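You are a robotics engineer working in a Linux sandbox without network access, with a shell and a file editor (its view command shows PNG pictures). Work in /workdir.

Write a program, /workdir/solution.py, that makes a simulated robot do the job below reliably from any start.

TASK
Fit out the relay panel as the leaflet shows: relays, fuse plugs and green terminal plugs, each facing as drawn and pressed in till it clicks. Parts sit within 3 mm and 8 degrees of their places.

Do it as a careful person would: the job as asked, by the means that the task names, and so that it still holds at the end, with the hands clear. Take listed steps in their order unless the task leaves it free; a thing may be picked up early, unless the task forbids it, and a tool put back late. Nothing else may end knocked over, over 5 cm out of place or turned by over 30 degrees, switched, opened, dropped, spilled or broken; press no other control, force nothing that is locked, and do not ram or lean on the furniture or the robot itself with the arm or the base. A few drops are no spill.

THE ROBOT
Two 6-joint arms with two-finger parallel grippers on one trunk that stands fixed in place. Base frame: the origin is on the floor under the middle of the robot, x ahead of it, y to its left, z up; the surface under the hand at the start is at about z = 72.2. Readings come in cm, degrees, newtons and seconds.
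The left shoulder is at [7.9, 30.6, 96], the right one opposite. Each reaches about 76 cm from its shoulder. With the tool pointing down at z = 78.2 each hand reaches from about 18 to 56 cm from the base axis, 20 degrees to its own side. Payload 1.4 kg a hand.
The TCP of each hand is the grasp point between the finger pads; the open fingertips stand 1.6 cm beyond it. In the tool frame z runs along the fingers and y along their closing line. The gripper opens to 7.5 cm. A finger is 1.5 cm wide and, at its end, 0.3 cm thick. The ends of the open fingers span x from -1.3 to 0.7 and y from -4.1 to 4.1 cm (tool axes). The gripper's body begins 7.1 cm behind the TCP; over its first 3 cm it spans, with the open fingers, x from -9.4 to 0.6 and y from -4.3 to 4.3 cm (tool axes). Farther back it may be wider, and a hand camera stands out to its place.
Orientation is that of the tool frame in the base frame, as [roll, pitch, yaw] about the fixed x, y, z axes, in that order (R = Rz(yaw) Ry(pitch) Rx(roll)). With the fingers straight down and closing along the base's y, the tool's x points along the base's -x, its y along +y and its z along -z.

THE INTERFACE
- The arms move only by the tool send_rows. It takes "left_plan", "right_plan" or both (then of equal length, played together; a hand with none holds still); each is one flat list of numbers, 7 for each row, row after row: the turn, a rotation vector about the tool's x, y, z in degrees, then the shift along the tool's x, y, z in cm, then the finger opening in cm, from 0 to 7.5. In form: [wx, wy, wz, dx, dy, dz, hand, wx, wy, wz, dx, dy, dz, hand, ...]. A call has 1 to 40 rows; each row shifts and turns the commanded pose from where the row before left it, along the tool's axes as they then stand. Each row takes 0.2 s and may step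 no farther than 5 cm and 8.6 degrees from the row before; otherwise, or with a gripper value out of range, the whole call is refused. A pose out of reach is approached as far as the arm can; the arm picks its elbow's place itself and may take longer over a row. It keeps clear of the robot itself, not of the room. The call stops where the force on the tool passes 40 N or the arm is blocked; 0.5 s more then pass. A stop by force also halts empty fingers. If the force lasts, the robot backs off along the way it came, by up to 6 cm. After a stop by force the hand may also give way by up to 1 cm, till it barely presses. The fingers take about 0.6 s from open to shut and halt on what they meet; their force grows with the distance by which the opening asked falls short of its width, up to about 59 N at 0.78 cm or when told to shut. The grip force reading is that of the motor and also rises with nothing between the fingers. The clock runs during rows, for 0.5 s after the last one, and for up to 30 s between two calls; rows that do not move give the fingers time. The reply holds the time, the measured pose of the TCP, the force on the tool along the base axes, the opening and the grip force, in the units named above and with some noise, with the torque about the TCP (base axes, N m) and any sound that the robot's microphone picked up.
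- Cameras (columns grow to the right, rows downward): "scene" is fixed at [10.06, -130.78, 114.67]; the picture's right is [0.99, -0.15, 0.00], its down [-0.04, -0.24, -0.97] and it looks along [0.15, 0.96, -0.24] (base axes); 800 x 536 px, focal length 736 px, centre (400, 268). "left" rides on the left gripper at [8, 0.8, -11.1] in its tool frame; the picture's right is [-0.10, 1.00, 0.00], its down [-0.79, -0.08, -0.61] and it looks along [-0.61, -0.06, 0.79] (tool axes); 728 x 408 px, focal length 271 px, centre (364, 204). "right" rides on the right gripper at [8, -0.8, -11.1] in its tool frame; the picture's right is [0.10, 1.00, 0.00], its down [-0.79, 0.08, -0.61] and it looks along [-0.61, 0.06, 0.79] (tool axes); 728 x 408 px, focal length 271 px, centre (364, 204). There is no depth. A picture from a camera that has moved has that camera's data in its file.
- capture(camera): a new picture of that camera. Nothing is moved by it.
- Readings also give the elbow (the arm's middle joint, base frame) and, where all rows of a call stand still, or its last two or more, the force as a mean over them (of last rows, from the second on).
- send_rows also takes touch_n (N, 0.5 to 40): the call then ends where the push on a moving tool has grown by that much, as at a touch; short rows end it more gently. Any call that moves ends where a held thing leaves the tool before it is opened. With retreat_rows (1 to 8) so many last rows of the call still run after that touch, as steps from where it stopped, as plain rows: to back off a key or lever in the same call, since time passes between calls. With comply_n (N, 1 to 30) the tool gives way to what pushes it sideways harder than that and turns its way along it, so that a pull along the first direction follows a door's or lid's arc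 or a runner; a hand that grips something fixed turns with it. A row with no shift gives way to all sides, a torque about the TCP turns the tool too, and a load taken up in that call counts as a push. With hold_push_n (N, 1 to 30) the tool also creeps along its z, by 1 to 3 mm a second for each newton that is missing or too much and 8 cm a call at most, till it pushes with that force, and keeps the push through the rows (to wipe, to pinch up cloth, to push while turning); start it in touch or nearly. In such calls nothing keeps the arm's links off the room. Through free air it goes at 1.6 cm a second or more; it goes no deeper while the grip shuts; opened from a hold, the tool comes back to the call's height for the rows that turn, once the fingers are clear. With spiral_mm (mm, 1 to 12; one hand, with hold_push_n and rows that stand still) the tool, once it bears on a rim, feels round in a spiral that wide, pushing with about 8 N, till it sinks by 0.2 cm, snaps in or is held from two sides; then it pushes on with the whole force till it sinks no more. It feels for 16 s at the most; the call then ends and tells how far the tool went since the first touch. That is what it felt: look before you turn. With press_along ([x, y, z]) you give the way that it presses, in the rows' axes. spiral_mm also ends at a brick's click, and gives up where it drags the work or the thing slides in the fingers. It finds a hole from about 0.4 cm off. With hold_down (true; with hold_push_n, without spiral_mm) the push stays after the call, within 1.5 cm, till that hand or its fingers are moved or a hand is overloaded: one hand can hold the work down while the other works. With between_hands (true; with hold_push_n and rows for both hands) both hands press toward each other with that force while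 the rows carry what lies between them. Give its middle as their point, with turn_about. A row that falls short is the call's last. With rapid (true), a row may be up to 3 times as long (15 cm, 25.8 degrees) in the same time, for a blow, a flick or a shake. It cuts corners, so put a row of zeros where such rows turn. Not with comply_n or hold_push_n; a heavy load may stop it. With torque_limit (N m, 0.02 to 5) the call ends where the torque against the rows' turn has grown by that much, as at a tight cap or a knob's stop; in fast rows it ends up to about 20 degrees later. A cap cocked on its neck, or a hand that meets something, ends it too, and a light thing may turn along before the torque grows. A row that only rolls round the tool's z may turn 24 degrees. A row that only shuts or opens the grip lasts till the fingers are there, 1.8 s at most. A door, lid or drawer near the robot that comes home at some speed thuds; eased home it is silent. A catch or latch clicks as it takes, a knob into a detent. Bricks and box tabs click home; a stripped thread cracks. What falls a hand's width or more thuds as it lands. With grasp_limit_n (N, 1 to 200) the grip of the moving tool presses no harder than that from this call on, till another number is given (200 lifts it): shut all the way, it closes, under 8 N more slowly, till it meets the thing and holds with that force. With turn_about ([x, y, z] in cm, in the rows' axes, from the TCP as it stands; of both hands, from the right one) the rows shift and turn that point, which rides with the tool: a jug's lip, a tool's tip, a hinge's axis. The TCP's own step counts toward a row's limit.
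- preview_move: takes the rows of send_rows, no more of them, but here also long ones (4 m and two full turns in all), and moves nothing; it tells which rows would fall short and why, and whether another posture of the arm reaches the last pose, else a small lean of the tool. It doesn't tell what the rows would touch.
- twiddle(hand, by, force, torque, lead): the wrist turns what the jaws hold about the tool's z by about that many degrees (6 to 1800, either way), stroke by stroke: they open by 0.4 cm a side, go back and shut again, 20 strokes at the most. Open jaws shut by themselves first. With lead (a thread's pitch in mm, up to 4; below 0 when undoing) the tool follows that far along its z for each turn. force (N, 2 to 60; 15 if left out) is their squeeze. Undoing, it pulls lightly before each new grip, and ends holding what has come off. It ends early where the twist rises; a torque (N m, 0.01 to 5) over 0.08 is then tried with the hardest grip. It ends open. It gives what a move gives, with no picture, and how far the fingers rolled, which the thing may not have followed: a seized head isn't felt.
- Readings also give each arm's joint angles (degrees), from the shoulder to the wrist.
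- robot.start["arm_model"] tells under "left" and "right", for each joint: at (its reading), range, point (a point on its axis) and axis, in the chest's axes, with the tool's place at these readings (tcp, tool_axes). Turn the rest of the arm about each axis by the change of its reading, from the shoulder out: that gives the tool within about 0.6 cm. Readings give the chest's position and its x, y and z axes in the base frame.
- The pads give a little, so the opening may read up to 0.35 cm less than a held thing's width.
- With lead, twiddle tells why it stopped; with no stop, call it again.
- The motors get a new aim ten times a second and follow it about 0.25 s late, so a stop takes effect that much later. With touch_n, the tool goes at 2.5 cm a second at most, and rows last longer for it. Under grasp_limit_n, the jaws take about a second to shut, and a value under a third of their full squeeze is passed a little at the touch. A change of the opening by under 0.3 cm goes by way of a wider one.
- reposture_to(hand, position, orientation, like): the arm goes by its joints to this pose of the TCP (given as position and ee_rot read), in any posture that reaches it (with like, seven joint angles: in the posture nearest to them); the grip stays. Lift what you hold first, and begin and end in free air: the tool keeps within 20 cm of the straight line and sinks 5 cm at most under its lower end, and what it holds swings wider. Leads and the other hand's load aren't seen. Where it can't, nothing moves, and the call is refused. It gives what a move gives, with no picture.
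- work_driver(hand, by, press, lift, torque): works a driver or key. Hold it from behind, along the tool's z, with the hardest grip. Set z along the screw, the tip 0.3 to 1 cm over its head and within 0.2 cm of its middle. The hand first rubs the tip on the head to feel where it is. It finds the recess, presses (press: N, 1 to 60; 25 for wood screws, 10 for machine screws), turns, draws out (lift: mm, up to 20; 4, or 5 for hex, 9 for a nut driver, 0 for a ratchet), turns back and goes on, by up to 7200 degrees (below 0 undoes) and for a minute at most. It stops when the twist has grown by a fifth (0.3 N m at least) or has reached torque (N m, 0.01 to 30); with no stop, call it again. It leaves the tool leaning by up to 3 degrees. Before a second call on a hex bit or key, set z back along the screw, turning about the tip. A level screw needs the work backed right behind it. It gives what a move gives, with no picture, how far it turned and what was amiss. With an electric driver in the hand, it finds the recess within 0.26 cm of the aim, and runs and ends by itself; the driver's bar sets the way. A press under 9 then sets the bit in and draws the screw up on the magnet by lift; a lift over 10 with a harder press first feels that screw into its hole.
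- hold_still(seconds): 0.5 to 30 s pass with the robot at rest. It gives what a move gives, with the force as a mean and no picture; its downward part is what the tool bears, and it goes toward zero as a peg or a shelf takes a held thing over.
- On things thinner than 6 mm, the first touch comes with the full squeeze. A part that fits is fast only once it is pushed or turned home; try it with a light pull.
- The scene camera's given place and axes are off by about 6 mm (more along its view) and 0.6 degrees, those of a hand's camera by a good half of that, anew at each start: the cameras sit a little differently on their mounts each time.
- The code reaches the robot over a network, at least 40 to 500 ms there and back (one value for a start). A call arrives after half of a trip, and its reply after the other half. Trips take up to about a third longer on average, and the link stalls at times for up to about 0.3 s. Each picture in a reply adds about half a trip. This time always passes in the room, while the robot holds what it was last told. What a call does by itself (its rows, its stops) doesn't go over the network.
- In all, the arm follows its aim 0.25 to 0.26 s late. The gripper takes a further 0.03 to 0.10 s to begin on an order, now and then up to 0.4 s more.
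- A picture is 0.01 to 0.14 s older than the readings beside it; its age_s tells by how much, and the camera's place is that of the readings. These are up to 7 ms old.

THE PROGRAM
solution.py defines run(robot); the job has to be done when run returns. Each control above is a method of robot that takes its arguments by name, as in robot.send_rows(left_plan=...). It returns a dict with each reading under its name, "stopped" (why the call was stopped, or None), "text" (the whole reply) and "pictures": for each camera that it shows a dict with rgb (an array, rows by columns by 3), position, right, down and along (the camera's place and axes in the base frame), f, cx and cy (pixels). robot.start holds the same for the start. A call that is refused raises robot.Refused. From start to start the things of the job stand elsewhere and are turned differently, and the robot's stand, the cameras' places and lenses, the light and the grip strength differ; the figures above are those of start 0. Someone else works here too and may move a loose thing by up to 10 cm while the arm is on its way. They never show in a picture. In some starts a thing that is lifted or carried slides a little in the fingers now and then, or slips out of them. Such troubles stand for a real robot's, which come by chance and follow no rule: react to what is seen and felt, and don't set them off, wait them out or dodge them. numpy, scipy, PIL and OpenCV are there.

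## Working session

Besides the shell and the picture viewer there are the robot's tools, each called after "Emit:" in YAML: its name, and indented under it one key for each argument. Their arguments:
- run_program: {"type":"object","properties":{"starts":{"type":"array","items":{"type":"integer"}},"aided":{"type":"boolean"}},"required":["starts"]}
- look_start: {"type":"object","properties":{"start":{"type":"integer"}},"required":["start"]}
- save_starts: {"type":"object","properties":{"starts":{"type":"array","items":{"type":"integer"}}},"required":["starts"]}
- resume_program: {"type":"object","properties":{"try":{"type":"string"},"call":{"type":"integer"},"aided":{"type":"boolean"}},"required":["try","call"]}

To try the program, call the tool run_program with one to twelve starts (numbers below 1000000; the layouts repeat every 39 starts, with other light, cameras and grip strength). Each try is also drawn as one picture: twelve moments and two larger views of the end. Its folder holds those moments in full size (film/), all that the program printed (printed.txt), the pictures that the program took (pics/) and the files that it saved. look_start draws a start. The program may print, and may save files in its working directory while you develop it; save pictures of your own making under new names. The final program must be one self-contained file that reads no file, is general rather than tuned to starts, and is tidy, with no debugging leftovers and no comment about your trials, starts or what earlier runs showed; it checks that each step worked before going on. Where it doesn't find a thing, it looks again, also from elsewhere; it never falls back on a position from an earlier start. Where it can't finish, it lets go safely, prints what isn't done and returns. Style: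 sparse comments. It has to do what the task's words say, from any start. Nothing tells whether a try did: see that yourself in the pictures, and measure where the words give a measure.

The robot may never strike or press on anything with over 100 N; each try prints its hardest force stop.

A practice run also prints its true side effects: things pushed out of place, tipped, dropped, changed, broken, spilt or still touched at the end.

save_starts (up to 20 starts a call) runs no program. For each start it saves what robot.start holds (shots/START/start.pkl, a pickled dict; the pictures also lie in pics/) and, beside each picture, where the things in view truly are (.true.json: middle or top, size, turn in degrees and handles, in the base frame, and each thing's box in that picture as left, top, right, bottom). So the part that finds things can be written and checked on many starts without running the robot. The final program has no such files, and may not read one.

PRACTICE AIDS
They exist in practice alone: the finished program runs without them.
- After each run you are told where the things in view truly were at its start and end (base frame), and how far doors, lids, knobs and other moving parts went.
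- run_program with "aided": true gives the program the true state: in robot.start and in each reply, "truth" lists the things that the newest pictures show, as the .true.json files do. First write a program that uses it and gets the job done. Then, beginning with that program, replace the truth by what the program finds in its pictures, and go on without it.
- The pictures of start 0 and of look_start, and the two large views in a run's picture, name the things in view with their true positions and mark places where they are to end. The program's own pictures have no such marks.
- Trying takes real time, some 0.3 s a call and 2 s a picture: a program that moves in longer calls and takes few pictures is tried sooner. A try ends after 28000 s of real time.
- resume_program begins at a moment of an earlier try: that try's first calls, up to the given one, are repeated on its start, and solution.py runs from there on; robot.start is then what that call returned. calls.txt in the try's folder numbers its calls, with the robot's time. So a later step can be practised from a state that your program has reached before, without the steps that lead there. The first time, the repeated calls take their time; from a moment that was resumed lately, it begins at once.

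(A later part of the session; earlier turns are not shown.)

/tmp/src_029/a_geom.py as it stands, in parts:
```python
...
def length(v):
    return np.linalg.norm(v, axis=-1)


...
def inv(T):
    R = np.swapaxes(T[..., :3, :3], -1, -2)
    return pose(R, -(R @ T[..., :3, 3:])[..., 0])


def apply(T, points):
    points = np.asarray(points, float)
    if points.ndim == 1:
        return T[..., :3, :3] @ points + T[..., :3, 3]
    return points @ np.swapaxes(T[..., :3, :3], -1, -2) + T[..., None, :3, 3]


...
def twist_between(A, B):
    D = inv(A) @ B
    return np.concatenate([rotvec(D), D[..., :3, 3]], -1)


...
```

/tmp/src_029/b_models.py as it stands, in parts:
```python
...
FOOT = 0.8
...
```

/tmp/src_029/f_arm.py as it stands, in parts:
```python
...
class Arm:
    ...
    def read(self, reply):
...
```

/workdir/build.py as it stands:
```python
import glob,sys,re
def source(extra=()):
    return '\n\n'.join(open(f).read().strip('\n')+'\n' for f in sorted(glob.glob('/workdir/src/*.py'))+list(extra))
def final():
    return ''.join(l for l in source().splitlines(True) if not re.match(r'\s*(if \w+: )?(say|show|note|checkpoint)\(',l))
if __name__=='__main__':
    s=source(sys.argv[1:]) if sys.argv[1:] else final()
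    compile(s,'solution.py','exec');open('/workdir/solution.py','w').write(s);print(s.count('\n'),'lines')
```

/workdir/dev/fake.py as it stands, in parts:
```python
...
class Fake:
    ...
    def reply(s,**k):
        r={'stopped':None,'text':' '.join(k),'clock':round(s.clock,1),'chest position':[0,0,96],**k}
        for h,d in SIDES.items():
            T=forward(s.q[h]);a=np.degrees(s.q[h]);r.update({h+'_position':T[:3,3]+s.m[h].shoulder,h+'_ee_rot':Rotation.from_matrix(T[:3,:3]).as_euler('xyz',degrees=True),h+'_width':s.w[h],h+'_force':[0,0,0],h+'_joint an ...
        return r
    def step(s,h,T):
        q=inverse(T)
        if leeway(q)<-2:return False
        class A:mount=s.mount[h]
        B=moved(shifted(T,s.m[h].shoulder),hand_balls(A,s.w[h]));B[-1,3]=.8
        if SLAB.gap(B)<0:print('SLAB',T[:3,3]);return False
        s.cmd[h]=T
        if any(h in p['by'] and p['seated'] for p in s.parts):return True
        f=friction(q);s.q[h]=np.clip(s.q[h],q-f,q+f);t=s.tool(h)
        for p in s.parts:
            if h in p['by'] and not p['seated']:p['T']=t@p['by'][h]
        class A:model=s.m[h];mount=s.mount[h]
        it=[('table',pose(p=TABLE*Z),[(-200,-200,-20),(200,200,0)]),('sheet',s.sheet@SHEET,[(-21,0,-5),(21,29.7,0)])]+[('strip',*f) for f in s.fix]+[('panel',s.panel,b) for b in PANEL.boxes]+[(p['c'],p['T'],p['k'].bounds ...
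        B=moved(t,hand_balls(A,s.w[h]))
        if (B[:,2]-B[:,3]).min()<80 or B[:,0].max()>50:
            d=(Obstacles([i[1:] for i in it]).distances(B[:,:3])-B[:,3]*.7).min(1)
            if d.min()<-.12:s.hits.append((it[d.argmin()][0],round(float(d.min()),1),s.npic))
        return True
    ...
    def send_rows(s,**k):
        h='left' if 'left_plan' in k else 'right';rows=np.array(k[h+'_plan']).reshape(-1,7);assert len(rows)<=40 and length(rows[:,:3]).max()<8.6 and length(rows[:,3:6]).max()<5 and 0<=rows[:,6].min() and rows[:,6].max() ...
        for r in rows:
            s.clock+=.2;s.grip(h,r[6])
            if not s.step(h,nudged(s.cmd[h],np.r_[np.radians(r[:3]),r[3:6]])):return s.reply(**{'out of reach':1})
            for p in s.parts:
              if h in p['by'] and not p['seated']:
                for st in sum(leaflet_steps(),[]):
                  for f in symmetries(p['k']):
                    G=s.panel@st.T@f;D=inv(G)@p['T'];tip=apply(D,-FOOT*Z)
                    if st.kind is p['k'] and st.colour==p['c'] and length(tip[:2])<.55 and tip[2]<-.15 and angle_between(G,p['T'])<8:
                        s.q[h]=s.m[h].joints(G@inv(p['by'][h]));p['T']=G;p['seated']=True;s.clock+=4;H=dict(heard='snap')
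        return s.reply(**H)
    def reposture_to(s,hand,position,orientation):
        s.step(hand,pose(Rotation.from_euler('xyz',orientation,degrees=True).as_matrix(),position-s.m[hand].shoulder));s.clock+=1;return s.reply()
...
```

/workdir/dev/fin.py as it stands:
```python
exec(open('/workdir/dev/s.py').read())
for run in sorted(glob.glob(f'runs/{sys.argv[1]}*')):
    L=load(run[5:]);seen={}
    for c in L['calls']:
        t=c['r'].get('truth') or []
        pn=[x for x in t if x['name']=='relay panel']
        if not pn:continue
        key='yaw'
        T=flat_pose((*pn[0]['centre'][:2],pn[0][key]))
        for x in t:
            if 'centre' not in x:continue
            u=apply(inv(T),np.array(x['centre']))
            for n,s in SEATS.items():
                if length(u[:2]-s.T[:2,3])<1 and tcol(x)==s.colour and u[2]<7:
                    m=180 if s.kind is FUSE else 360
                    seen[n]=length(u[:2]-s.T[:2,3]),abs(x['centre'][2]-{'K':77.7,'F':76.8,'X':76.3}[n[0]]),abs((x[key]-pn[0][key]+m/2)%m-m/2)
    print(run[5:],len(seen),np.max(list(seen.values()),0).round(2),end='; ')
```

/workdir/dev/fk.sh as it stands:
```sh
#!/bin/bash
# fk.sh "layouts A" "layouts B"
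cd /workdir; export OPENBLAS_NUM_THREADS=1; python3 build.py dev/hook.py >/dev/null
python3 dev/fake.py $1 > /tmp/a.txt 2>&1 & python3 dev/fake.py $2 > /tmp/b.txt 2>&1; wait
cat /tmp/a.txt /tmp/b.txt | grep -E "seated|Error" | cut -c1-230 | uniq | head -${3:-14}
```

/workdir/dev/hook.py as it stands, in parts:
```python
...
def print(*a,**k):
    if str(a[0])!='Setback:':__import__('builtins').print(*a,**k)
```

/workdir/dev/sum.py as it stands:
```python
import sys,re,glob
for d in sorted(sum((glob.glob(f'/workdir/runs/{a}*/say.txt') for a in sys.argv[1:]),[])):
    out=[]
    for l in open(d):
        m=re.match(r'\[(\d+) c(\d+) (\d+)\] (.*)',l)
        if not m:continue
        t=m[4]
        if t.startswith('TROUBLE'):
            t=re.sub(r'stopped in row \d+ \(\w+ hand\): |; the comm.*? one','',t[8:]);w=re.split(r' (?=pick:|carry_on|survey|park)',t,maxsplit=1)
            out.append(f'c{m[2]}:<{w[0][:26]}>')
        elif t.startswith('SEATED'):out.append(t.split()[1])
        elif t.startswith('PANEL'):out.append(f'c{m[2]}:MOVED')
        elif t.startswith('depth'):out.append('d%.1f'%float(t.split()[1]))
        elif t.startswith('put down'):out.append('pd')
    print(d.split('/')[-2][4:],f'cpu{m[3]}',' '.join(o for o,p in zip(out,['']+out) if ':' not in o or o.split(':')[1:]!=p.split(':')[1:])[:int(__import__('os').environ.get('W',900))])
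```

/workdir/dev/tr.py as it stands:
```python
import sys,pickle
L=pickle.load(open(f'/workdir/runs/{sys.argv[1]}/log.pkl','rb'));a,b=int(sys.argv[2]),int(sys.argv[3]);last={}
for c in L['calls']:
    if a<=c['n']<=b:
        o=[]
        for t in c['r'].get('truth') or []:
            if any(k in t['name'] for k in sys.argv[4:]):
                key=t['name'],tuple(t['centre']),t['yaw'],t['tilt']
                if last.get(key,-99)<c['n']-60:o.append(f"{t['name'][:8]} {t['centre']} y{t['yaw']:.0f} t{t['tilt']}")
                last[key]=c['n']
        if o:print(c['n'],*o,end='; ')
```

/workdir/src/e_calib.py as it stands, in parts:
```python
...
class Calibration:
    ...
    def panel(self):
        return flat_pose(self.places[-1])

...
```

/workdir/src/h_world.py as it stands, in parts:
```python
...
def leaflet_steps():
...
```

```bash
cd /workdir && grep -E "^\[(4[3-8]) " /tmp/fake21001.txt | sed 's/  */ /g' | cut -c1-150; grep -E "^\[(7[4-9]) " /tmp/fake22030.txt | sed 's/  */ /g'| cut -c1-150; cat src/g_space.py
```

```text
[43 c109 28] held orange 0.81 [-0.01 0.01 -0.05] [ 0. 0. -0.] 2.1
[43 c109 28] sight [-0.1 -0.15 -0.09 -0.05 0.05 5.59] [ 0.02 -0.03 0.03]
[43 c110 28] ck plug in K1
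[44 c111 29] held orange 0.81 [-0.03 0. -0.05] [ 0. 0. -0.] 2.1
[44 c111 29] sight [-0.03 -0.07 -0.01 -0.04 0.01 2.4 ] [ 0.02 -0. 0.01]
[45 c113 29] held orange 0.82 [-0.03 0. -0.08] [ 0. 0. -0.] 2.1
[45 c113 29] sight [ 0.04 -0.05 0.12 -0. 0.17 0.28] [ 0.02 -0. 0.01]
[45 c113 29] touch [-0.01 0. -0.45] 
[45 c114 29] press 14 [0 0 0] [63.32 11.9 69.92]
[45 c115 29] press 19 [0 0 0] [62.99 12. 69.55]
[46 c117 30] held orange 0.84 [-0.06 0. -0.06] [ 0. 0. -0.] 2.1
[46 c117 30] sight [-7.5 2.5 0.07 -1.13 -3.21 -5.96] [0.01 0.03 0.01]
[46 c117 30] depth 0.8
[47 c119 30] held orange 0.85 [-0.03 0.02 0.07] [ 0. -0. -0.] 2.1
[47 c119 30] sight [-7.5 2.56 0.02 -1.12 -3.2 -3.96] [0. 0.01 0. ]
[47 c119 30] TROUBLE the part is not over its seat carry_on plug_in:2193 press_home
[47 c120 30] next [ 3.9 1000. 7.4]
[48 c122 30] held orange 0.82 [-0.03 -0.01 -0.09] [-0. 0.01 -0. ] 2.1
[48 c122 30] sight [-0.06 -0.1 0.04 -0.05 0.03 5.59] [ 0.02 -0.02 0.02]
[48 c123 30] ck plug in K1
[74 c223 43] held red 0.83 [-0.04 0.02 0.18] [ 0. -0.01 0. ] 1.2
[74 c223 43] sight [-0.02 -0.06 -0.17 -0.01 -0.02 5.61] [ 0. 0.02 -0. ]
[74 c224 43] ck plug in F1
[75 c225 43] held red 0.82 [-0.06 0.02 0.21] [-0. -0. 0.] 1.2
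[75 c225 43] sight [-0.06 -0.17 -0.09 -0. 0.02 2.42] [ 0. -0.01 -0.02]
[76 c227 43] held red 0.85 [-0.04 0.02 0.08] [0. 0. 0.] 1.2
[76 c227 43] sight [ 0.03 -0.05 -0.15 0. -0.12 0.25] [ 0.01 0.01 -0.01]
[76 c227 43] touch [ 0.02 0. -0.47] 
[76 c228 43] press 14 [0 0 0] [48.5 15.14 72.02]
[76 c229 43] press 19 [0 0 0] [48.3 15.22 71.85]
[77 c231 44] held red 0.85 [-0.03 0.02 0.05] [-0. 0. 0.] 1.2
[77 c231 44] sight [ 5.43 -2.5 -0.26 1.16 2.48 -3.34] [ 0.01 0.01 -0.01]
[77 c231 44] depth 0.8
[78 c233 44] held red 0.85 [-0.03 0.02 0.04] [ 0. -0. 0.] 1.2
[78 c233 44] sight [ 5.51 -2.49 -0.32 1.16 2.47 -1.36] [0.02 0.03 0.01]
[78 c233 44] TROUBLE the part is not over its seat carry_on plug_in:2193 press_home
[78 c234 44] next [ 1. 1000. 15.5]
[79 c236 45] held red 0.84 [-0.01 0.02 0.01] [ 0. -0. 0.] 1.2
[79 c236 45] sight [-0.05 0.03 -0.01 -0. -0. 5.59] [0.01 0.01 0.01]
[79 c237 45] ck plug in F1
# ---------------------------------------------------------------- keeping clear

class Obstacles:
    """Boxes, each given as (pose, [low corner, high corner])."""

    def __init__(self, items):
        self.items = items
        self.poses = np.array([T @ pose(p=np.mean(bounds, 0)) for T, bounds in items])
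        self.halves = np.array([np.ptp(bounds, axis=0) / 2 for _, bounds in items])

    def distances(self, points, which=slice(None)):
        excess = np.abs(apply(inv(self.poses[which]), points)) - self.halves[which, None]
        return length(np.maximum(excess, 0)) + np.minimum(excess.max(-1), 0)

    def gap(self, balls, enough=4.0):
        middle = balls[:, :3].mean(0)
        reach = (length(balls[:, :3] - middle) + balls[:, 3]).max() + enough
        near = self.distances(middle[None])[:, 0] < reach
        return (self.distances(balls[:, :3], near) - balls[:, 3]).min(initial=enough)


def balls_at(points, radius):
    return np.c_[points, np.broadcast_to(radius, len(points))]


def moved(T, balls):
    return np.c_[apply(T, balls[:, :3]), balls[:, 3]]


def finger_points():
    points = []
    for z in (1.6, 1.1, 0.6, 0, -0.7, -1.5, -2.4, -3.4, -4.4):
        back, thickness = -0.55 - 0.92 * (1.6 - z), np.interp(-z, (-1.6, 1.3, 5.1), (0.25, 0.75, 2.3))
        points.append(grid(np.linspace(back, 0.65, int((0.65 - back) / (0.75 - 0.12 * z)) + 2), (0, thickness), (z,)))
    points = np.vstack(points)
    return balls_at(points, 0.05 * (1.6 - points[:, 2]))


FINGER = finger_points()
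STAND = Obstacles([(np.eye(4), [(-30, -46.5, -14), (12.3, 46.5, -6.5)])])
WRIST = np.vstack([
    balls_at(grid((-7, -4.4, -1.8), (-3.6, -1.2, 1.2, 3.6), (-8.5,)), 2), balls_at(grid((-4.4,), (0,), (-12, -15)), 3.8),
    balls_at(np.linspace((0, 0, -14), (7, 0, -13), 5), 1.2)])
LINK_BALLS = [(4, (0, 0, 3.5)), (4, (0, 0, 0)), (3, (3, 0, 2)), (3, (0, 0, 0)), (2, (18, 0, 6)), (2, (12, 0, 6)),
              (2, (6, 0, 5)), (2, (0, 0, 0))]


def hand_balls(arm, width):
    finger = FINGER + (0, width / 2, 0, 0)
    rack = balls_at(grid(np.linspace(-8.6, -0.1, 6), np.linspace(-1, 1, 6) * (width / 2 + 1.6), (-6.1,)), 1.2)
    camera = balls_at(apply(arm.mount, [(0, 0, -1.0)]), 2.1)
    return np.vstack([finger, finger * (1, -1, 1, 1), rack, WRIST, camera])


def link_balls(arm, T):
    F = arm.model.base @ link_frames(np.nan_to_num(arm.model.link_angles(T)))
    return balls_at([apply(F[k], point) for k, point in LINK_BALLS], 4.3)


def gap_between(a, b):
    return (length(a[:, None, :3] - b[:, :3]) - a[:, None, 3] - b[:, 3]).min()


def stand_gap(arm, T, hand):
    """The robot keeps clear of its own stand, and goes by its readings in that."""
    read = shifted(forward(np.nan_to_num(arm.model.rough_joints(T))), arm.model.shoulder * Y)
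    return STAND.gap(moved(read, np.vstack([hand[:-1], hand[-1] * (1, 1, 1, 0.4)])))


def clearance(arm, T, width, obstacles, held=None):
    hand = hand_balls(arm, width)
    groups = [*np.split(moved(T, hand), [2 * len(FINGER)]), link_balls(arm, T)]
    if held is not None:
        groups.append(moved(T @ held.T, balls_at(grid(*np.linspace(*held.kind.bounds, 3).T), 0)))
    gap = min(map(obstacles.gap, groups))
    return min(gap, 1.5 * stand_gap(arm, T, hand)) if T[0, 3] < 36 else gap


def arm_boxes(arm):
    T, half = arm.tool, max(arm.grip, 3) / 2
    boxes = [(T, [(-9.6, -6.2, -11), (1, 6.2, -4.8)]), (T, [(-8, -3.5, -18), (10.5, 3.5, -9.5)]),
             (T, [(-6.5, -half - 2.2, -4.8), (1, half + 2.2, -1.5)]), (T, [(-3.5, -half - 0.8, -1.5), (1, half + 0.8, 1.6)])]
    if arm.held:
        boxes.append((T @ arm.held.T, arm.held.kind.bounds))
    return boxes + [(pose(p=ball[:3]), [(-3.8,) * 3, (3.8,) * 3]) for ball in link_balls(arm, T)]


def find_way(arm, goal, obstacles, margin, attempts=range(60)):
    """Joint angles to pass on the way to a tool pose, or None."""
    ends = [arm.tool, goal]
    needs = [min(clearance(arm, T, arm.grip, obstacles, arm.held), margin) - 0.15 for T in ends]
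    first, last = arm.q, arm.model.joints(goal)

    def free(a, b):
        poses = arm.model.tool(np.linspace(a, b, int((np.abs(b - a) * (55, 55, 45, 30, 25, 14)).max() / 1.6) + 2))
        for T in poses[np.argsort(np.arange(len(poses)) % 5, kind="stable")]:
            need = min(margin, *[n + 0.25 * max(length(T[:3, 3] - E[:3, 3]) - 2, 0) for n, E in zip(needs, ends)])
            if clearance(arm, T, arm.grip, obstacles, arm.held) < need:
                return False
        return True

    def raised(T, height):
        for share in (0, 0.3, 0.7, -0.3, -0.8) if height > 0.5 else ():
            q = arm.model.joints(shifted(T, height * (Z + share * unit((arm.model.shoulder - T[:3, 3]) * (1, 1, 0)))))
            if leeway(q) > 1 and stand_gap(arm, arm.model.tool(q), hand_balls(arm, arm.grip)) > 0.5:
                return [q]
        return []

    if leeway(last) < 0:
        return None
    random = np.random.default_rng(0)
    for attempt in attempts:
        level = TABLE + 10 * (attempt < 10 and length((ends[0] - goal)[:2, 3]) > 6)
        lifts = [raised(T, max((0, 2.5, 5, 9, 14)[attempt % 5], level - T[2, 3])) for T in ends]
        stops = [first, *lifts[0], *lifts[1], last]
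        if attempt // 5 not in (0, 2):
            detour = (first + last) / 2 + random.normal((0, -0.3, 0.1, 0, 0, 0), 0.1 + 0.008 * attempt)
            stops.insert(len(stops) // 2, detour.clip(LOWER + 0.1, UPPER - 0.1))
        if all(free(a, b) for a, b in zip(stops, stops[1:])):
            return stops[1:]
    return None
```

```bash
cd /workdir && python3 - <<'E'
s=open('dev/fake.py').read()
s=s.replace("        return s.reply(**H)\n","        for p in s.parts:\n            if h in p['by'] and not p['seated']:\n                t=min((apply(inv(s.panel@st.T)@p['T'],-FOOT*Z) for st in sum(leaflet_steps(),[])),key=length)\n                if length(t)<1.5:print('TRUE tip',t)\n        return s.reply(**H)\n")
open('dev/fake.py','w').write(s)
E
dev/fk.sh "21001" "30"; grep -E -B1 "^\[(4[5-9]) .*held" /tmp/fake21001.txt | grep TRUE;  grep -E "^\[(4[5-9]) .*touch" /tmp/fake21001.txt
```

```text
21001 seated 10 clock 837 cpu 94 trouble {} hits [('panel', -0.7, 46), ('table', -0.9, 46), ('panel', -0.6, 47)]
30 seated 10 clock 616 cpu 66 trouble {} hits []
TRUE tip [ 0.01  0.57 -0.63]
[45 c113 31] touch [-0.01  0.   -0.45] 
```

```bash
cd /workdir && python3 - <<'E'
s=open('dev/fake.py').read()
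s=s.replace("print('TRUE tip',t)","print('TRUE tip',t,[(a.held.T[:3,3]-p['by'][h][:3,3],twist_between(a.mount,s.mount[h])) for a in g['BENCH'].arms if a.held])")
open('dev/fake.py','w').write(s)
E
dev/fk.sh "21001" "22030"; grep TRUE /tmp/fake21001.txt /tmp/fake22030.txt | sed 's/array//g; s/  */ /g' | head
```

```text
21001 seated 10 clock 837 cpu 92 trouble {} hits [('panel', -0.7, 46), ('table', -0.9, 46), ('panel', -0.6, 47)]
22030 seated 10 clock 749 cpu 87 trouble {} hits [('panel', -0.5, 77), ('table', -0.8, 77), ('panel', -0.2, 78)]
/tmp/fake21001.txt:TRUE tip [ 0.01 0.57 -0.63] [(([ 0.24, 0.01, -0.41]), ([-0. , -0. , 0. , 0.04, -0.05, 0.04]))]
/tmp/fake21001.txt:TRUE tip [ 0.02 1.14 -0.87] [(([ 0.24, 0.02, -0.42]), ([-0. , -0. , 0. , 0.04, -0.05, 0.04]))]
/tmp/fake21001.txt:TRUE tip [ 0.03 0.55 -0.54] [(([ 0.2 , -0.01, -0.32]), ([ 0. , -0. , 0. , 0.05, 0. , 0.02]))]
/tmp/fake21001.txt:TRUE tip [ 0.03 1.12 -0.72] [(([ 0.2 , -0. , -0.31]), ([ 0. , -0. , 0. , 0.05, 0. , 0.02]))]
/tmp/fake21001.txt:TRUE tip [ 0.06 0.86 -0.69] [(([ 0.05, 0.02, -0.09]), ([ 0. , -0. , 0. , 0.05, 0. , 0.02]))]
/tmp/fake21001.txt:TRUE tip [0. 0.27 1.46] [(([ 0.18, 0.01, -0.31]), ([-0. , -0. , 0. , 0.04, -0.05, 0.04]))]
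/tmp/fake21001.txt:TRUE tip [-0.02 0.28 1.38] [(([ 0.2 , -0. , -0.36]), ([-0. , -0. , 0. , 0.04, -0.05, 0.04]))]
/tmp/fake22030.txt:TRUE tip [-0.03 0.27 1.44] [(([ 0.19, 0. , -0.31]), ([-0. , -0. , 0. , 0.03, -0.04, 0.03]))]
/tmp/fake22030.txt:TRUE tip [-0. 0.3 1.43] [(([ 0.2 , 0.02, -0.34]), ([-0. , -0. , 0. , 0.03, -0.04, 0.03]))]
/tmp/fake22030.txt:TRUE tip [-0.05 0.53 -0.42] [(([ 0.3 , -0.04, -0.04]), ([-0. , -0. , 0. , 0.03, -0.04, 0.03]))]
```

```bash
cd /workdir && python3 build.py dev/hook.py; cp solution.py dev/sol_030.py
```

```text
2357 lines
```

Emit:
run_program:
  starts: [92,131,170,209,47,86,57,42,73,76,94,85]
  aided: true

```text
start 92: the program ran to its end; ended at 1064 s after 564 calls; force stops 0; side effects: none; picture: runs/030_start92/film.png
truly, at the start (base frame, cm): relay panel middle [46.9, 11.3, 74.2], turned 91.0 degrees; orange relay middle [47.6, 37.0, 74.4], turned 58.0 degrees; blue relay middle [66.5, 51.7, 75.1], turned -116.0 degrees; blue relay middle [65.3, 20.6, 74.4], turned -108.0 degrees; orange relay middle [39.1, 47.6, 74.4], turned -92.0 degrees; purple relay middle [47.2, 29.9, 74.4], turned -131.0 degrees; red fuse plug middle [57.8, -16.7, 72.8], turned -178.0 degrees; yellow fuse plug middle [58.9, -4.1, 72.8], turned -109.0 degrees; three way terminal plug middle [39.0, -17.3, 73.0], turned 22.0 degrees; five way terminal plug middle [65.1, -20.3, 73.0], turned 25.0 degrees; four way terminal plug middle [35.4, 0.6, 73.0], turned 170.0 degrees; plug strip middle [47.5, -14.5, 72.9], turned -90.0 degrees
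truly, at the end (base frame, cm): relay panel middle [47.9, 14.2, 74.2], turned 90.0 degrees; orange relay middle [43.9, 18.8, 77.7], turned 91.0 degrees; blue relay middle [43.9, 9.7, 77.7], turned 90.0 degrees; blue relay middle [43.9, 14.3, 77.7], turned 91.0 degrees; orange relay middle [43.9, 5.2, 77.7], turned 90.0 degrees; purple relay middle [43.9, 23.3, 77.7], turned 91.0 degrees; red fuse plug middle [52.1, 5.0, 76.8], turned 90.0 degrees; yellow fuse plug middle [52.2, 8.8, 76.8], turned 91.0 degrees; three way terminal plug middle [52.4, 13.6, 76.3], turned 91.0 degrees; five way terminal plug middle [52.4, 17.9, 76.3], turned 90.0 degrees; four way terminal plug middle [52.4, 22.5, 76.3], turned 91.0 degrees; plug strip middle [47.5, -14.5, 72.9], turned -90.0 degrees; relay strip middle [61.9, 42.3, 72.9], turned -115.0 degrees
All parts have clicked in.

start 131: the program ran to its end; ended at 1055 s after 523 calls; force stops 0; side effects: none; picture: runs/030_start131/film.png
truly, at the start (base frame, cm): relay panel middle [46.9, 11.3, 74.2], turned 91.0 degrees; orange relay middle [47.6, 37.0, 74.4], turned 58.0 degrees; blue relay middle [66.5, 51.7, 75.1], turned -116.0 degrees; blue relay middle [65.3, 20.6, 74.4], turned -108.0 degrees; orange relay middle [39.1, 47.6, 74.4], turned -92.0 degrees; purple relay middle [47.2, 29.9, 74.4], turned -131.0 degrees; red fuse plug middle [57.8, -16.7, 72.8], turned -178.0 degrees; yellow fuse plug middle [58.9, -4.1, 72.8], turned -109.0 degrees; three way terminal plug middle [39.0, -17.3, 73.0], turned 22.0 degrees; five way terminal plug middle [65.1, -20.3, 73.0], turned 25.0 degrees; four way terminal plug middle [35.4, 0.6, 73.0], turned 170.0 degrees; plug strip middle [47.5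, -14.5, 72.9], turned -90.0 degrees; relay strip middle [62.0, 42.3, 72.9], turned -116.0 degrees
truly, at the end (base frame, cm): relay panel middle [46.1, 8.4, 74.2], turned 91.0 degrees; orange relay middle [42.0, 12.8, 77.7], turned 91.0 degrees; blue relay middle [42.2, 3.9, 77.7], turned 92.0 degrees; blue relay middle [42.1, 8.4, 77.7], turned 92.0 degrees; orange relay middle [42.3, -0.7, 77.7], turned 91.0 degrees; purple relay middle [42.0, 17.4, 77.7], turned 91.0 degrees; red fuse plug middle [50.5, -0.7, 76.8], turned 91.0 degrees; yellow fuse plug middle [50.3, 3.1, 76.8], turned 91.0 degrees; three way terminal plug middle [50.6, 7.9, 76.3], turned 91.0 degrees; five way terminal plug middle [50.5, 12.2, 76.3], turned 91.0 degrees; four way terminal plug middle [50.5, 16.8, 76.3], turned 91.0 degrees; plug strip middle [47.5, -14.5, 72.9], turned -90.0 degrees; relay strip middle [58.0, 41.6, 72.9], turned -115.0 degrees
All parts have clicked in.

start 170: the program ran to its end; ended at 910 s after 497 calls; force stops 0; side effects: none; picture: runs/030_start170/film.png
truly, at the start (base frame, cm): relay panel middle [46.9, 11.3, 74.2], turned 91.0 degrees; orange relay middle [47.6, 37.0, 74.4], turned 58.0 degrees; blue relay middle [66.5, 51.7, 75.1], turned -116.0 degrees; blue relay middle [65.3, 20.6, 74.4], turned -108.0 degrees; orange relay middle [39.1, 47.6, 74.4], turned -92.0 degrees; purple relay middle [47.2, 29.9, 74.4], turned -131.0 degrees; red fuse plug middle [57.8, -16.7, 72.8], turned -178.0 degrees; yellow fuse plug middle [58.9, -4.1, 72.8], turned -109.0 degrees; three way terminal plug middle [39.0, -17.3, 73.0], turned 22.0 degrees; five way terminal plug middle [65.1, -20.3, 73.0], turned 25.0 degrees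; four way terminal plug middle [35.4, 0.6, 73.0], turned 170.0 degrees; plug strip middle [47.5, -14.5, 72.9], turned -90.0 degrees; relay strip middle [62.0, 42.3, 72.9], turned -116.0 degrees
truly, at the end (base frame, cm): relay panel middle [46.9, 11.3, 74.2], turned 91.0 degrees; orange relay middle [42.8, 15.7, 77.7], turned 91.0 degrees; blue relay middle [43.0, 6.8, 77.7], turned 91.0 degrees; blue relay middle [42.9, 11.2, 77.7], turned 91.0 degrees; orange relay middle [43.1, 2.3, 77.7], turned 91.0 degrees; purple relay middle [42.8, 20.2, 77.7], turned 92.0 degrees; red fuse plug middle [51.2, 2.2, 76.8], turned 91.0 degrees; yellow fuse plug middle [51.2, 6.0, 76.8], turned -88.0 degrees; three way terminal plug middle [51.4, 10.8, 76.3], turned 92.0 degrees; five way terminal plug middle [51.3, 15.1, 76.3], turned 91.0 degrees; four way terminal plug middle [51.2, 19.7, 76.3], turned 92.0 degrees; plug strip middle [47.5, -14.5, 72.9], turned -90.0 degrees; relay strip middle [61.9, 42.1, 72.9], turned -116.0 degrees
All parts have clicked in.

start 209: the program ran to its end; ended at 894 s after 490 calls; force stops 0; side effects: none; picture: runs/030_start209/film.png
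truly, at the start (base frame, cm): relay panel middle [46.9, 11.3, 74.2], turned 91.0 degrees; orange relay middle [47.6, 37.0, 74.4], turned 58.0 degrees; blue relay middle [66.5, 51.7, 75.1], turned -116.0 degrees; blue relay middle [65.3, 20.6, 74.4], turned -108.0 degrees; orange relay middle [39.1, 47.6, 74.4], turned -92.0 degrees; purple relay middle [47.2, 29.9, 74.4], turned -131.0 degrees; red fuse plug middle [57.8, -16.7, 72.8], turned -178.0 degrees; yellow fuse plug middle [58.9, -4.1, 72.8], turned -109.0 degrees; three way terminal plug middle [39.0, -17.3, 73.0], turned 22.0 degrees; five way terminal plug middle [65.1, -20.3, 73.0], turned 25.0 degrees; four way terminal plug middle [35.4, 0.6, 73.0], turned 170.0 degrees; plug strip middle [47.5, -14.5, 72.9], turned -90.0 degrees
truly, at the end (base frame, cm): relay panel middle [46.9, 11.3, 74.2], turned 91.0 degrees; orange relay middle [43.1, 2.3, 77.7], turned 91.0 degrees; blue relay middle [42.9, 11.2, 77.7], turned 91.0 degrees; blue relay middle [43.0, 6.7, 77.7], turned 92.0 degrees; orange relay middle [42.8, 15.8, 77.7], turned 91.0 degrees; purple relay middle [42.8, 20.2, 77.7], turned 91.0 degrees; red fuse plug middle [51.3, 2.2, 76.8], turned 90.0 degrees; yellow fuse plug middle [51.3, 6.0, 76.8], turned 90.0 degrees; three way terminal plug middle [51.4, 10.8, 76.3], turned 91.0 degrees; five way terminal plug middle [51.3, 15.1, 76.3], turned 91.0 degrees; four way terminal plug middle [51.2, 19.7, 76.3], turned 91.0 degrees; plug strip middle [47.5, -14.5, 72.9], turned -90.0 degrees; relay strip middle [61.9, 42.5, 72.9], turned -116.0 degrees
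All parts have clicked in.

start 47: the program ran to its end; ended at 819 s after 451 calls; force stops 0; side effects: none; picture: runs/030_start47/film.png
truly, at the start (base frame, cm): relay panel middle [45.4, 2.3, 74.2], turned -4.0 degrees; orange relay middle [29.7, 15.1, 74.4], turned 90.0 degrees; blue relay middle [32.3, 42.9, 75.1], turned -64.0 degrees; blue relay middle [60.7, -14.3, 74.4], turned 151.0 degrees; orange relay middle [48.0, 35.0, 74.4], turned 87.0 degrees; purple relay middle [50.0, 20.9, 74.4], turned 132.0 degrees; red fuse plug middle [31.2, -24.0, 72.8], turned 92.0 degrees; yellow fuse plug middle [52.1, -12.9, 72.8], turned 163.0 degrees; three way terminal plug middle [35.7, -13.5, 73.0], turned 82.0 degrees; five way terminal plug middle [33.3, -35.5, 73.0], turned -90.0 degrees; four way terminal plug middle [50.9, -36.5, 73.0], turned -143.0 degrees; plug strip middle [42.5, -24.5, 72.9], turned -90.0 degrees; relay strip middle [36.8, 33.6, 72.9], turned -64.0 degrees; fuse strip middle [53.5, -21.5, 72.9], turned -90.0 degrees; leaflet middle [76.9, -2.5, 85.5], turned -98.0 degrees
truly, at the end (base frame, cm): relay panel middle [45.4, 2.3, 74.2], turned -4.0 degrees; orange relay middle [50.1, 6.0, 77.7], turned -3.0 degrees; blue relay middle [41.2, 6.6, 77.7], turned -4.0 degrees; blue relay middle [45.7, 6.3, 77.7], turned -3.0 degrees; purple relay middle [54.6, 5.6, 77.7], turned -4.0 degrees; red fuse plug middle [36.0, -1.3, 76.8], turned -3.0 degrees; yellow fuse plug middle [39.8, -1.6, 76.8], turned -3.0 degrees; three way terminal plug middle [44.5, -2.1, 76.3], turned -3.0 degrees; five way terminal plug middle [48.8, -2.4, 76.3], turned -4.0 degrees; four way terminal plug middle [53.4, -2.7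, 76.3], turned -3.0 degrees; relay strip middle [36.8, 33.6, 72.9], turned -64.0 degrees; plug strip middle [42.5, -24.5, 72.9], turned -90.0 degrees; fuse strip middle [53.5, -21.5, 72.9], turned -90.0 degrees
All parts have clicked in.

start 86: the program ran to its end; ended at 826 s after 438 calls; force stops 0; side effects: none; picture: runs/030_start86/film.png
truly, at the start (base frame, cm): relay panel middle [45.4, 2.3, 74.2], turned -4.0 degrees; orange relay middle [29.7, 15.1, 74.4], turned 90.0 degrees; blue relay middle [32.3, 42.9, 75.1], turned -64.0 degrees; blue relay middle [60.7, -14.3, 74.4], turned 151.0 degrees; orange relay middle [48.0, 35.0, 74.4], turned 87.0 degrees; purple relay middle [50.0, 20.9, 74.4], turned 132.0 degrees; red fuse plug middle [31.2, -24.0, 72.8], turned 92.0 degrees; yellow fuse plug middle [52.1, -12.9, 72.8], turned 163.0 degrees; three way terminal plug middle [35.7, -13.5, 73.0], turned 82.0 degrees; five way terminal plug middle [33.3, -35.5, 73.0], turned -90.0 degrees; four way terminal plug middle [50.9, -36.5, 73.0], turned -143.0 degrees; relay strip middle [36.8, 33.6, 72.9], turned -64.0 degrees; plug strip middle [42.5, -24.5, 72.9], turned -90.0 degrees
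truly, at the end (base frame, cm): relay panel middle [45.4, 2.3, 74.2], turned -4.0 degrees; blue relay middle [45.7, 6.3, 77.7], turned -3.0 degrees; blue relay middle [41.2, 6.6, 77.7], turned -3.0 degrees; orange relay middle [50.2, 6.0, 77.7], turned -3.0 degrees; purple relay middle [54.7, 5.7, 77.7], turned -4.0 degrees; red fuse plug middle [36.0, -1.3, 76.8], turned -3.0 degrees; yellow fuse plug middle [39.8, -1.5, 76.8], turned -3.0 degrees; three way terminal plug middle [44.5, -2.2, 76.3], turned -3.0 degrees; five way terminal plug middle [48.8, -2.4, 76.3], turned -4.0 degrees; four way terminal plug middle [53.4, -2.7, 76.3], turned -3.0 degrees; relay strip middle [36.8, 33.6, 72.9], turned -64.0 degrees; plug strip middle [42.5, -24.5, 72.9], turned -90.0 degrees; fuse strip middle [53.5, -21.5, 72.9], turned -90.0 degrees
All parts have clicked in.

start 57: the program ran to its end; ended at 742 s after 434 calls; force stops 0; side effects: none; picture: runs/030_start57/film.png
truly, at the start (base frame, cm): relay panel middle [46.4, 8.1, 74.2], turned 91.0 degrees; orange relay middle [29.4, -3.2, 74.4], turned -129.0 degrees; blue relay middle [46.4, 47.5, 75.1], turned -99.0 degrees; blue relay middle [57.6, 42.0, 74.4], turned 12.0 degrees; orange relay middle [27.5, 11.8, 74.4], turned -114.0 degrees; purple relay middle [25.3, 32.9, 74.4], turned 55.0 degrees; red fuse plug middle [31.8, 5.0, 72.8], turned 173.0 degrees; yellow fuse plug middle [55.0, -11.7, 72.8], turned 55.0 degrees; three way terminal plug middle [35.5, -33.6, 73.0], turned -9.0 degrees; five way terminal plug middle [42.7, -34.2, 73.0], turned 73.0 degrees; four way terminal plug middle [32.9, -2.9, 73.0], turned -86.0 degrees; plug strip middle [37.5, -19.5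, 72.9], turned -90.0 degrees; relay strip middle [44.8, 37.2, 72.9], turned -99.0 degrees; fuse strip middle [48.5, -16.5, 72.9], turned -90.0 degrees
truly, at the end (base frame, cm): relay panel middle [46.4, 8.1, 74.2], turned 91.0 degrees; orange relay middle [42.5, -0.9, 77.7], turned 91.0 degrees; blue relay middle [42.5, 3.6, 77.7], turned 91.0 degrees; blue relay middle [42.4, 8.0, 77.7], turned 91.0 degrees; orange relay middle [42.3, 12.5, 77.7], turned 91.0 degrees; purple relay middle [42.3, 17.1, 77.7], turned 91.0 degrees; red fuse plug middle [50.7, -1.0, 76.8], turned 91.0 degrees; yellow fuse plug middle [50.6, 2.8, 76.8], turned 90.0 degrees; three way terminal plug middle [50.9, 7.6, 76.3], turned 91.0 degrees; five way terminal plug middle [50.8, 11.9, 76.3], turned 90.0 degrees; four way terminal plug middle [50.8, 16.5, 76.3], turned 91.0 degrees; relay strip middle [44.8, 37.2, 72.9], turned -99.0 degrees; plug strip middle [37.5, -19.5, 72.9], turned -90.0 degrees; fuse strip middle [48.5, -16.5, 72.9], turned -90.0 degrees
All parts have clicked in.

start 42: the program ran to its end; ended at 794 s after 446 calls; force stops 0; side effects: none; picture: runs/030_start42/film.png
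truly, at the start (base frame, cm): relay panel middle [43.5, -5.5, 74.2], turned 11.0 degrees; orange relay middle [47.0, 12.1, 74.4], turned -91.0 degrees; blue relay middle [46.3, 41.1, 75.1], turned -82.0 degrees; blue relay middle [35.4, 24.5, 74.4], turned 177.0 degrees; orange relay middle [34.3, 16.5, 74.4], turned -142.0 degrees; purple relay middle [58.3, 16.5, 74.4], turned 19.0 degrees; red fuse plug middle [51.8, -35.9, 72.8], turned 121.0 degrees; yellow fuse plug middle [52.6, -19.1, 72.8], turned -175.0 degrees; three way terminal plug middle [60.8, -39.6, 73.0], turned 17.0 degrees; five way terminal plug middle [34.2, -21.4, 73.0], turned -58.0 degrees; four way terminal plug middle [65.0, -35.0, 73.0], turned 33.0 degrees; plug strip middle [42.5, -29.5, 72.9], turned -90.0 degrees; relay strip middle [47.8, 30.8, 72.9], turned -82.0 degrees; fuse strip middle [53.5, -26.5, 72.9], turned -90.0 degrees; leaflet middle [72.5, -9.2, 85.5], turned -88.0 degrees
truly, at the end (base frame, cm): relay panel middle [43.5, -5.6, 74.2], turned 11.0 degrees; orange relay middle [33.9, -3.4, 77.7], turned 11.0 degrees; blue relay middle [42.7, -1.6, 77.7], turned 12.0 degrees; blue relay middle [38.3, -2.5, 77.7], turned 12.0 degrees; orange relay middle [47.1, -0.7, 77.7], turned 12.0 degrees; purple relay middle [51.6, 0.1, 77.7], turned 12.0 degrees; red fuse plug middle [35.3, -11.4, 76.8], turned 12.0 degrees; yellow fuse plug middle [39.0, -10.7, 76.8], turned -169.0 degrees; three way terminal plug middle [43.8, -10.1, 76.3], turned 11.0 degrees; five way terminal plug middle [48.0, -9.2, 76.3], turned 12.0 degrees; four way terminal plug middle [52.5, -8.3, 76.3], turned 11.0 degrees; plug strip middle [42.5, -29.5, 72.9], turned -90.0 degrees; relay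 strip middle [47.8, 30.8, 72.9], turned -82.0 degrees; fuse strip middle [53.5, -26.5, 72.9], turned -90.0 degrees
All parts have clicked in.

start 73: the program ran to its end; ended at 828 s after 445 calls; force stops 0; side effects: none; picture: runs/030_start73/film.png
truly, at the start (base frame, cm): relay panel middle [43.2, 13.2, 74.2], turned -2.0 degrees; orange relay middle [41.6, 30.1, 74.4], turned -116.0 degrees; blue relay middle [52.9, 46.9, 75.1], turned -89.0 degrees; blue relay middle [63.5, 21.3, 74.4], turned 97.0 degrees; orange relay middle [61.3, 31.1, 74.4], turned 74.0 degrees; purple relay middle [61.8, 0.7, 74.4], turned -27.0 degrees; red fuse plug middle [36.2, -13.4, 72.8], turned -26.0 degrees; yellow fuse plug middle [42.7, -3.6, 72.8], turned 97.0 degrees; three way terminal plug middle [34.0, -21.7, 73.0], turned -6.0 degrees; five way terminal plug middle [55.0, -28.5, 73.0], turned 116.0 degrees; four way terminal plug middle [50.4, -1.6, 73.0], turned 137.0 degrees; relay strip middle [53.1, 36.6, 72.9], turned -89.0 degrees; plug strip middle [47.5, -19.5, 72.9], turned -90.0 degrees; fuse strip middle [58.5, -16.5, 72.9], turned -90.0 degrees
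truly, at the end (base frame, cm): relay panel middle [43.2, 13.2, 74.2], turned -2.0 degrees; orange relay middle [47.9, 17.1, 77.7], turned -2.0 degrees; blue relay middle [38.9, 17.3, 77.7], turned -1.0 degrees; blue relay middle [43.4, 17.2, 77.7], turned -1.0 degrees; orange relay middle [34.3, 17.5, 77.7], turned -2.0 degrees; purple relay middle [52.3, 16.9, 77.7], turned -1.0 degrees; yellow fuse plug middle [37.7, 9.2, 76.8], turned 177.0 degrees; three way terminal plug middle [42.5, 8.8, 76.3], turned -1.0 degrees; five way terminal plug middle [46.8, 8.6, 76.3], turned -2.0 degrees; four way terminal plug middle [51.4, 8.5, 76.3], turned -1.0 degrees; relay strip middle [53.1, 36.6, 72.9], turned -89.0 degrees; plug strip middle [47.5, -19.5, 72.9], turned -90.0 degrees
All parts have clicked in.

start 76: the program ran to its end; ended at 877 s after 450 calls; force stops 0; side effects: none; picture: runs/030_start76/film.png
truly, at the start (base frame, cm): relay panel middle [48.0, 3.7, 74.2], turned -87.0 degrees; orange relay middle [36.1, 25.7, 74.4], turned 80.0 degrees; blue relay middle [51.4, 42.9, 75.1], turned -100.0 degrees; blue relay middle [34.2, 11.1, 74.4], turned -92.0 degrees; orange relay middle [63.4, 18.0, 74.4], turned 30.0 degrees; purple relay middle [29.4, 16.0, 74.4], turned -84.0 degrees; red fuse plug middle [56.9, -34.5, 72.8], turned -61.0 degrees; yellow fuse plug middle [60.6, -8.6, 72.8], turned -179.0 degrees; three way terminal plug middle [52.8, -14.0, 73.0], turned 18.0 degrees; five way terminal plug middle [32.4, -24.4, 73.0], turned 27.0 degrees; four way terminal plug middle [31.1, 4.8, 73.0], turned -110.0 degrees; relay strip middle [49.6, 32.6, 72.9], turned -100.0 degrees; plug strip middle [42.5, -24.5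, 72.9], turned -90.0 degrees; fuse strip middle [53.5, -21.5, 72.9], turned -90.0 degrees
truly, at the end (base frame, cm): relay panel middle [48.0, 3.7, 74.2], turned -87.0 degrees; orange relay middle [51.5, 13.0, 77.7], turned -87.0 degrees; blue relay middle [51.7, 8.4, 77.7], turned -88.0 degrees; blue relay middle [52.0, 3.9, 77.7], turned -88.0 degrees; orange relay middle [52.2, -0.5, 77.7], turned -87.0 degrees; purple relay middle [52.4, -5.1, 77.7], turned -88.0 degrees; red fuse plug middle [43.3, 12.7, 76.8], turned 93.0 degrees; yellow fuse plug middle [43.5, 8.9, 76.8], turned 94.0 degrees; three way terminal plug middle [43.5, 4.1, 76.3], turned -87.0 degrees; five way terminal plug middle [43.7, -0.2, 76.3], turned -87.0 degrees; four way terminal plug middle [43.9, -4.8, 76.3], turned -88.0 degrees; plug strip middle [42.5, -24.5, 72.9], turned -90.0 degrees; relay strip middle [49.6, 32.6, 72.9], turned -100.0 degrees; fuse strip middle [53.5, -21.5, 72.9], turned -90.0 degrees
All parts have clicked in.

start 94: the program ran to its end; ended at 841 s after 416 calls; force stops 0; side effects: none; picture: runs/030_start94/film.png
truly, at the start (base frame, cm): relay panel middle [48.1, 2.2, 74.2], turned 91.0 degrees; orange relay middle [58.8, 19.8, 74.4], turned 112.0 degrees; blue relay middle [52.0, 41.9, 75.1], turned -90.0 degrees; blue relay middle [37.0, 19.0, 74.4], turned -119.0 degrees; orange relay middle [43.0, 28.4, 74.4], turned -109.0 degrees; purple relay middle [43.3, 36.5, 74.4], turned -18.0 degrees; red fuse plug middle [54.8, -31.8, 72.8], turned -166.0 degrees; yellow fuse plug middle [42.6, -38.1, 72.8], turned 55.0 degrees; three way terminal plug middle [64.6, -32.2, 73.0], turned -111.0 degrees; five way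 terminal plug middle [35.2, -15.7, 73.0], turned -23.0 degrees; four way terminal plug middle [42.9, -24.7, 73.0], turned 46.0 degrees; plug strip middle [47.5, -24.5, 72.9], turned -90.0 degrees; relay strip middle [52.0, 31.5, 72.9], turned -90.0 degrees; fuse strip middle [58.5, -21.5, 72.9], turned -90.0 degrees
truly, at the end (base frame, cm): relay panel middle [48.1, 2.2, 74.2], turned 91.0 degrees; orange relay middle [44.1, -6.8, 77.7], turned 90.0 degrees; blue relay middle [44.1, -2.4, 77.7], turned 91.0 degrees; blue relay middle [44.1, 2.2, 77.7], turned 90.0 degrees; orange relay middle [44.0, 6.6, 77.7], turned 91.0 degrees; purple relay middle [44.0, 11.2, 77.7], turned 90.0 degrees; red fuse plug middle [52.3, -7.0, 76.8], turned 90.0 degrees; yellow fuse plug middle [52.3, -3.2, 76.8], turned -90.0 degrees; three way terminal plug middle [52.5, 1.6, 76.3], turned 91.0 degrees; five way terminal plug middle [52.5, 5.9, 76.3], turned 90.0 degrees; four way terminal plug middle [52.5, 10.5, 76.3], turned 91.0 degrees; plug strip middle [47.5, -24.5, 72.9], turned -90.0 degrees; relay strip middle [52.0, 31.5, 72.9], turned -90.0 degrees; fuse strip middle [58.5, -21.5, 72.9], turned -90.0 degrees
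All parts have clicked in.

start 85: the program ran to its end; ended at 706 s after 411 calls; force stops 0; side effects: none; picture: runs/030_start85/film.png
truly, at the start (base frame, cm): relay panel middle [37.1, 2.4, 74.2], turned 137.0 degrees; orange relay middle [55.1, 7.9, 74.4], turned 84.0 degrees; blue relay middle [42.0, 41.9, 75.1], turned -90.0 degrees; blue relay middle [48.8, 23.3, 74.4], turned 30.0 degrees; orange relay middle [61.0, 23.3, 74.4], turned -11.0 degrees; purple relay middle [32.4, 30.6, 74.4], turned -149.0 degrees; red fuse plug middle [43.5, -15.5, 72.8], turned -95.0 degrees; yellow fuse plug middle [49.5, -32.6, 72.8], turned 87.0 degrees; three way terminal plug middle [24.7, -33.5, 73.0], turned -61.0 degrees; five way terminal plug middle [43.4, -36.2, 73.0], turned 159.0 degrees; four way terminal plug middle [26.6, -23.3, 73.0], turned -33.0 degrees; plug strip middle [37.5, -24.5, 72.9], turned -90.0 degrees; fuse strip middle [48.5, -21.5, 72.9], turned -90.0 degrees; relay strip middle [42.0, 31.5, 72.9], turned -90.0 degrees; leaflet middle [70.9, -4.1, 85.5], turned -82.0 degrees
truly, at the end (base frame, cm): relay panel middle [37.1, 2.4, 74.2], turned 137.0 degrees; orange relay middle [31.1, 2.6, 77.7], turned 137.0 degrees; blue relay middle [34.4, -0.5, 77.7], turned 137.0 degrees; blue relay middle [37.7, -3.6, 77.7], turned 138.0 degrees; orange relay middle [41.0, -6.7, 77.7], turned 137.0 degrees; purple relay middle [27.8, 5.6, 77.7], turned 137.0 degrees; red fuse plug middle [46.7, -0.8, 76.8], turned 138.0 degrees; yellow fuse plug middle [43.9, 1.8, 76.8], turned -42.0 degrees; three way terminal plug middle [40.6, 5.3, 76.3], turned 137.0 degrees; five way terminal plug middle [37.5, 8.2,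 76.3], turned 137.0 degrees; four way terminal plug middle [34.1, 11.3, 76.3], turned 137.0 degrees; relay strip middle [42.0, 31.5, 72.9], turned -90.0 degrees; plug strip middle [37.5, -24.5, 72.9], turned -90.0 degrees; fuse strip middle [48.5, -21.5, 72.9], turned -90.0 degrees
All parts have clicked in.
```

```bash
cd /workdir; export OPENBLAS_NUM_THREADS=1; python3 dev/sum.py 030 | cut -c1-330; python3 dev/fin.py 030; for r in 92 131; do echo; python3 dev/tr.py 030_start$r 0 1000 panel "relay strip"| cut -c1-700; done
```

```text
start131 cpu136 K4 K1 K5 pd K3 c211:<out of reach> c213:<the arm was blocked> pd K2 F1 pd F2 pd X3 X1 pd X2
start170 cpu98 K4 K1 K5 pd K3 pd K2 F1 pd F2 pd X3 X1 pd X2
start209 cpu114 K4 K1 K5 pd K3 pd K2 pd F2 F1 pd X3 X1 pd X2
start42 cpu101 K1 K2 K5 pd K4 K3 pd F2 F1 X1 X2 c384:<it does not look like the > pd X3
start47 cpu107 K1 K4 K2 K5 pd d0.1 K3 F1 F2 X2 pd X1 X3
start57 cpu94 K4 K1 K5 pd K3 K2 F1 pd F2 X3 X1 pd X2
start73 cpu97 K1 K4 K2 K3 pd K5 F1 F2 pd X3 pd X2 X1
start76 cpu106 d0.2 K2 K3 K5 K1 pd K4 c225:<no room to change hands> pd F2 F1 X3 X1 X2
start85 cpu84 K2 K5 K4 pd K1 K3 F1 F2 X2 X3 X1
start86 cpu100 K1 pd K2 K4 K3 K5 F2 F1 pd X1 X3 X2
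start92 cpu147 c54:<the panel is not seen well> K4 K1 K5 pd K3 pd K2 F1 pd F2 pd X3 X1 pd X2
start94 cpu85 K4 K3 K5 K1 K2 F1 F2 X3 X2 pd X1
030_start131 10 [0.1 0.  1. ]; 030_start170 10 [0.08 0.   1.  ]; 030_start209 10 [0.11 0.   1.  ]; 030_start42 10 [0.13 0.   1.  ]; 030_start47 10 [0.15 0.   1.  ]; 030_start57 10 [0.1 0.  1. ]; 030_start73 10 [0.11 0.   1.  ]; 030_start76 10 [0.11 0.   1.  ]; 030_start85 10 [0.06 0.   1.  ]; 030_start86 10 [0.09 0.   1.  ]; 030_start92 10 [0.1 0.  1. ]; 030_start94 10 [0.18 0.   1.  ]; 
1 relay pa [46.9, 11.3, 74.2] y91 t0 relay st [62.0, 42.3, 72.9] y-116 t0; 35 relay pa [47.9, 14.2, 74.2] y90 t0; 237 relay st [61.9, 42.3, 72.9] y-116 t0; 238 relay st [61.9, 42.3, 72.9] y-115 t0; 

1 relay pa [46.9, 11.3, 74.2] y91 t0 relay st [62.0, 42.3, 72.9] y-116 t0; 49 relay pa [46.1, 8.4, 74.2] y91 t0; 212 relay st [61.9, 42.3, 72.9] y-116 t0; 224 relay st [61.5, 42.3, 74.3] y-116 t6; 226 relay st [58.0, 41.6, 72.9] y-115 t0; 
```

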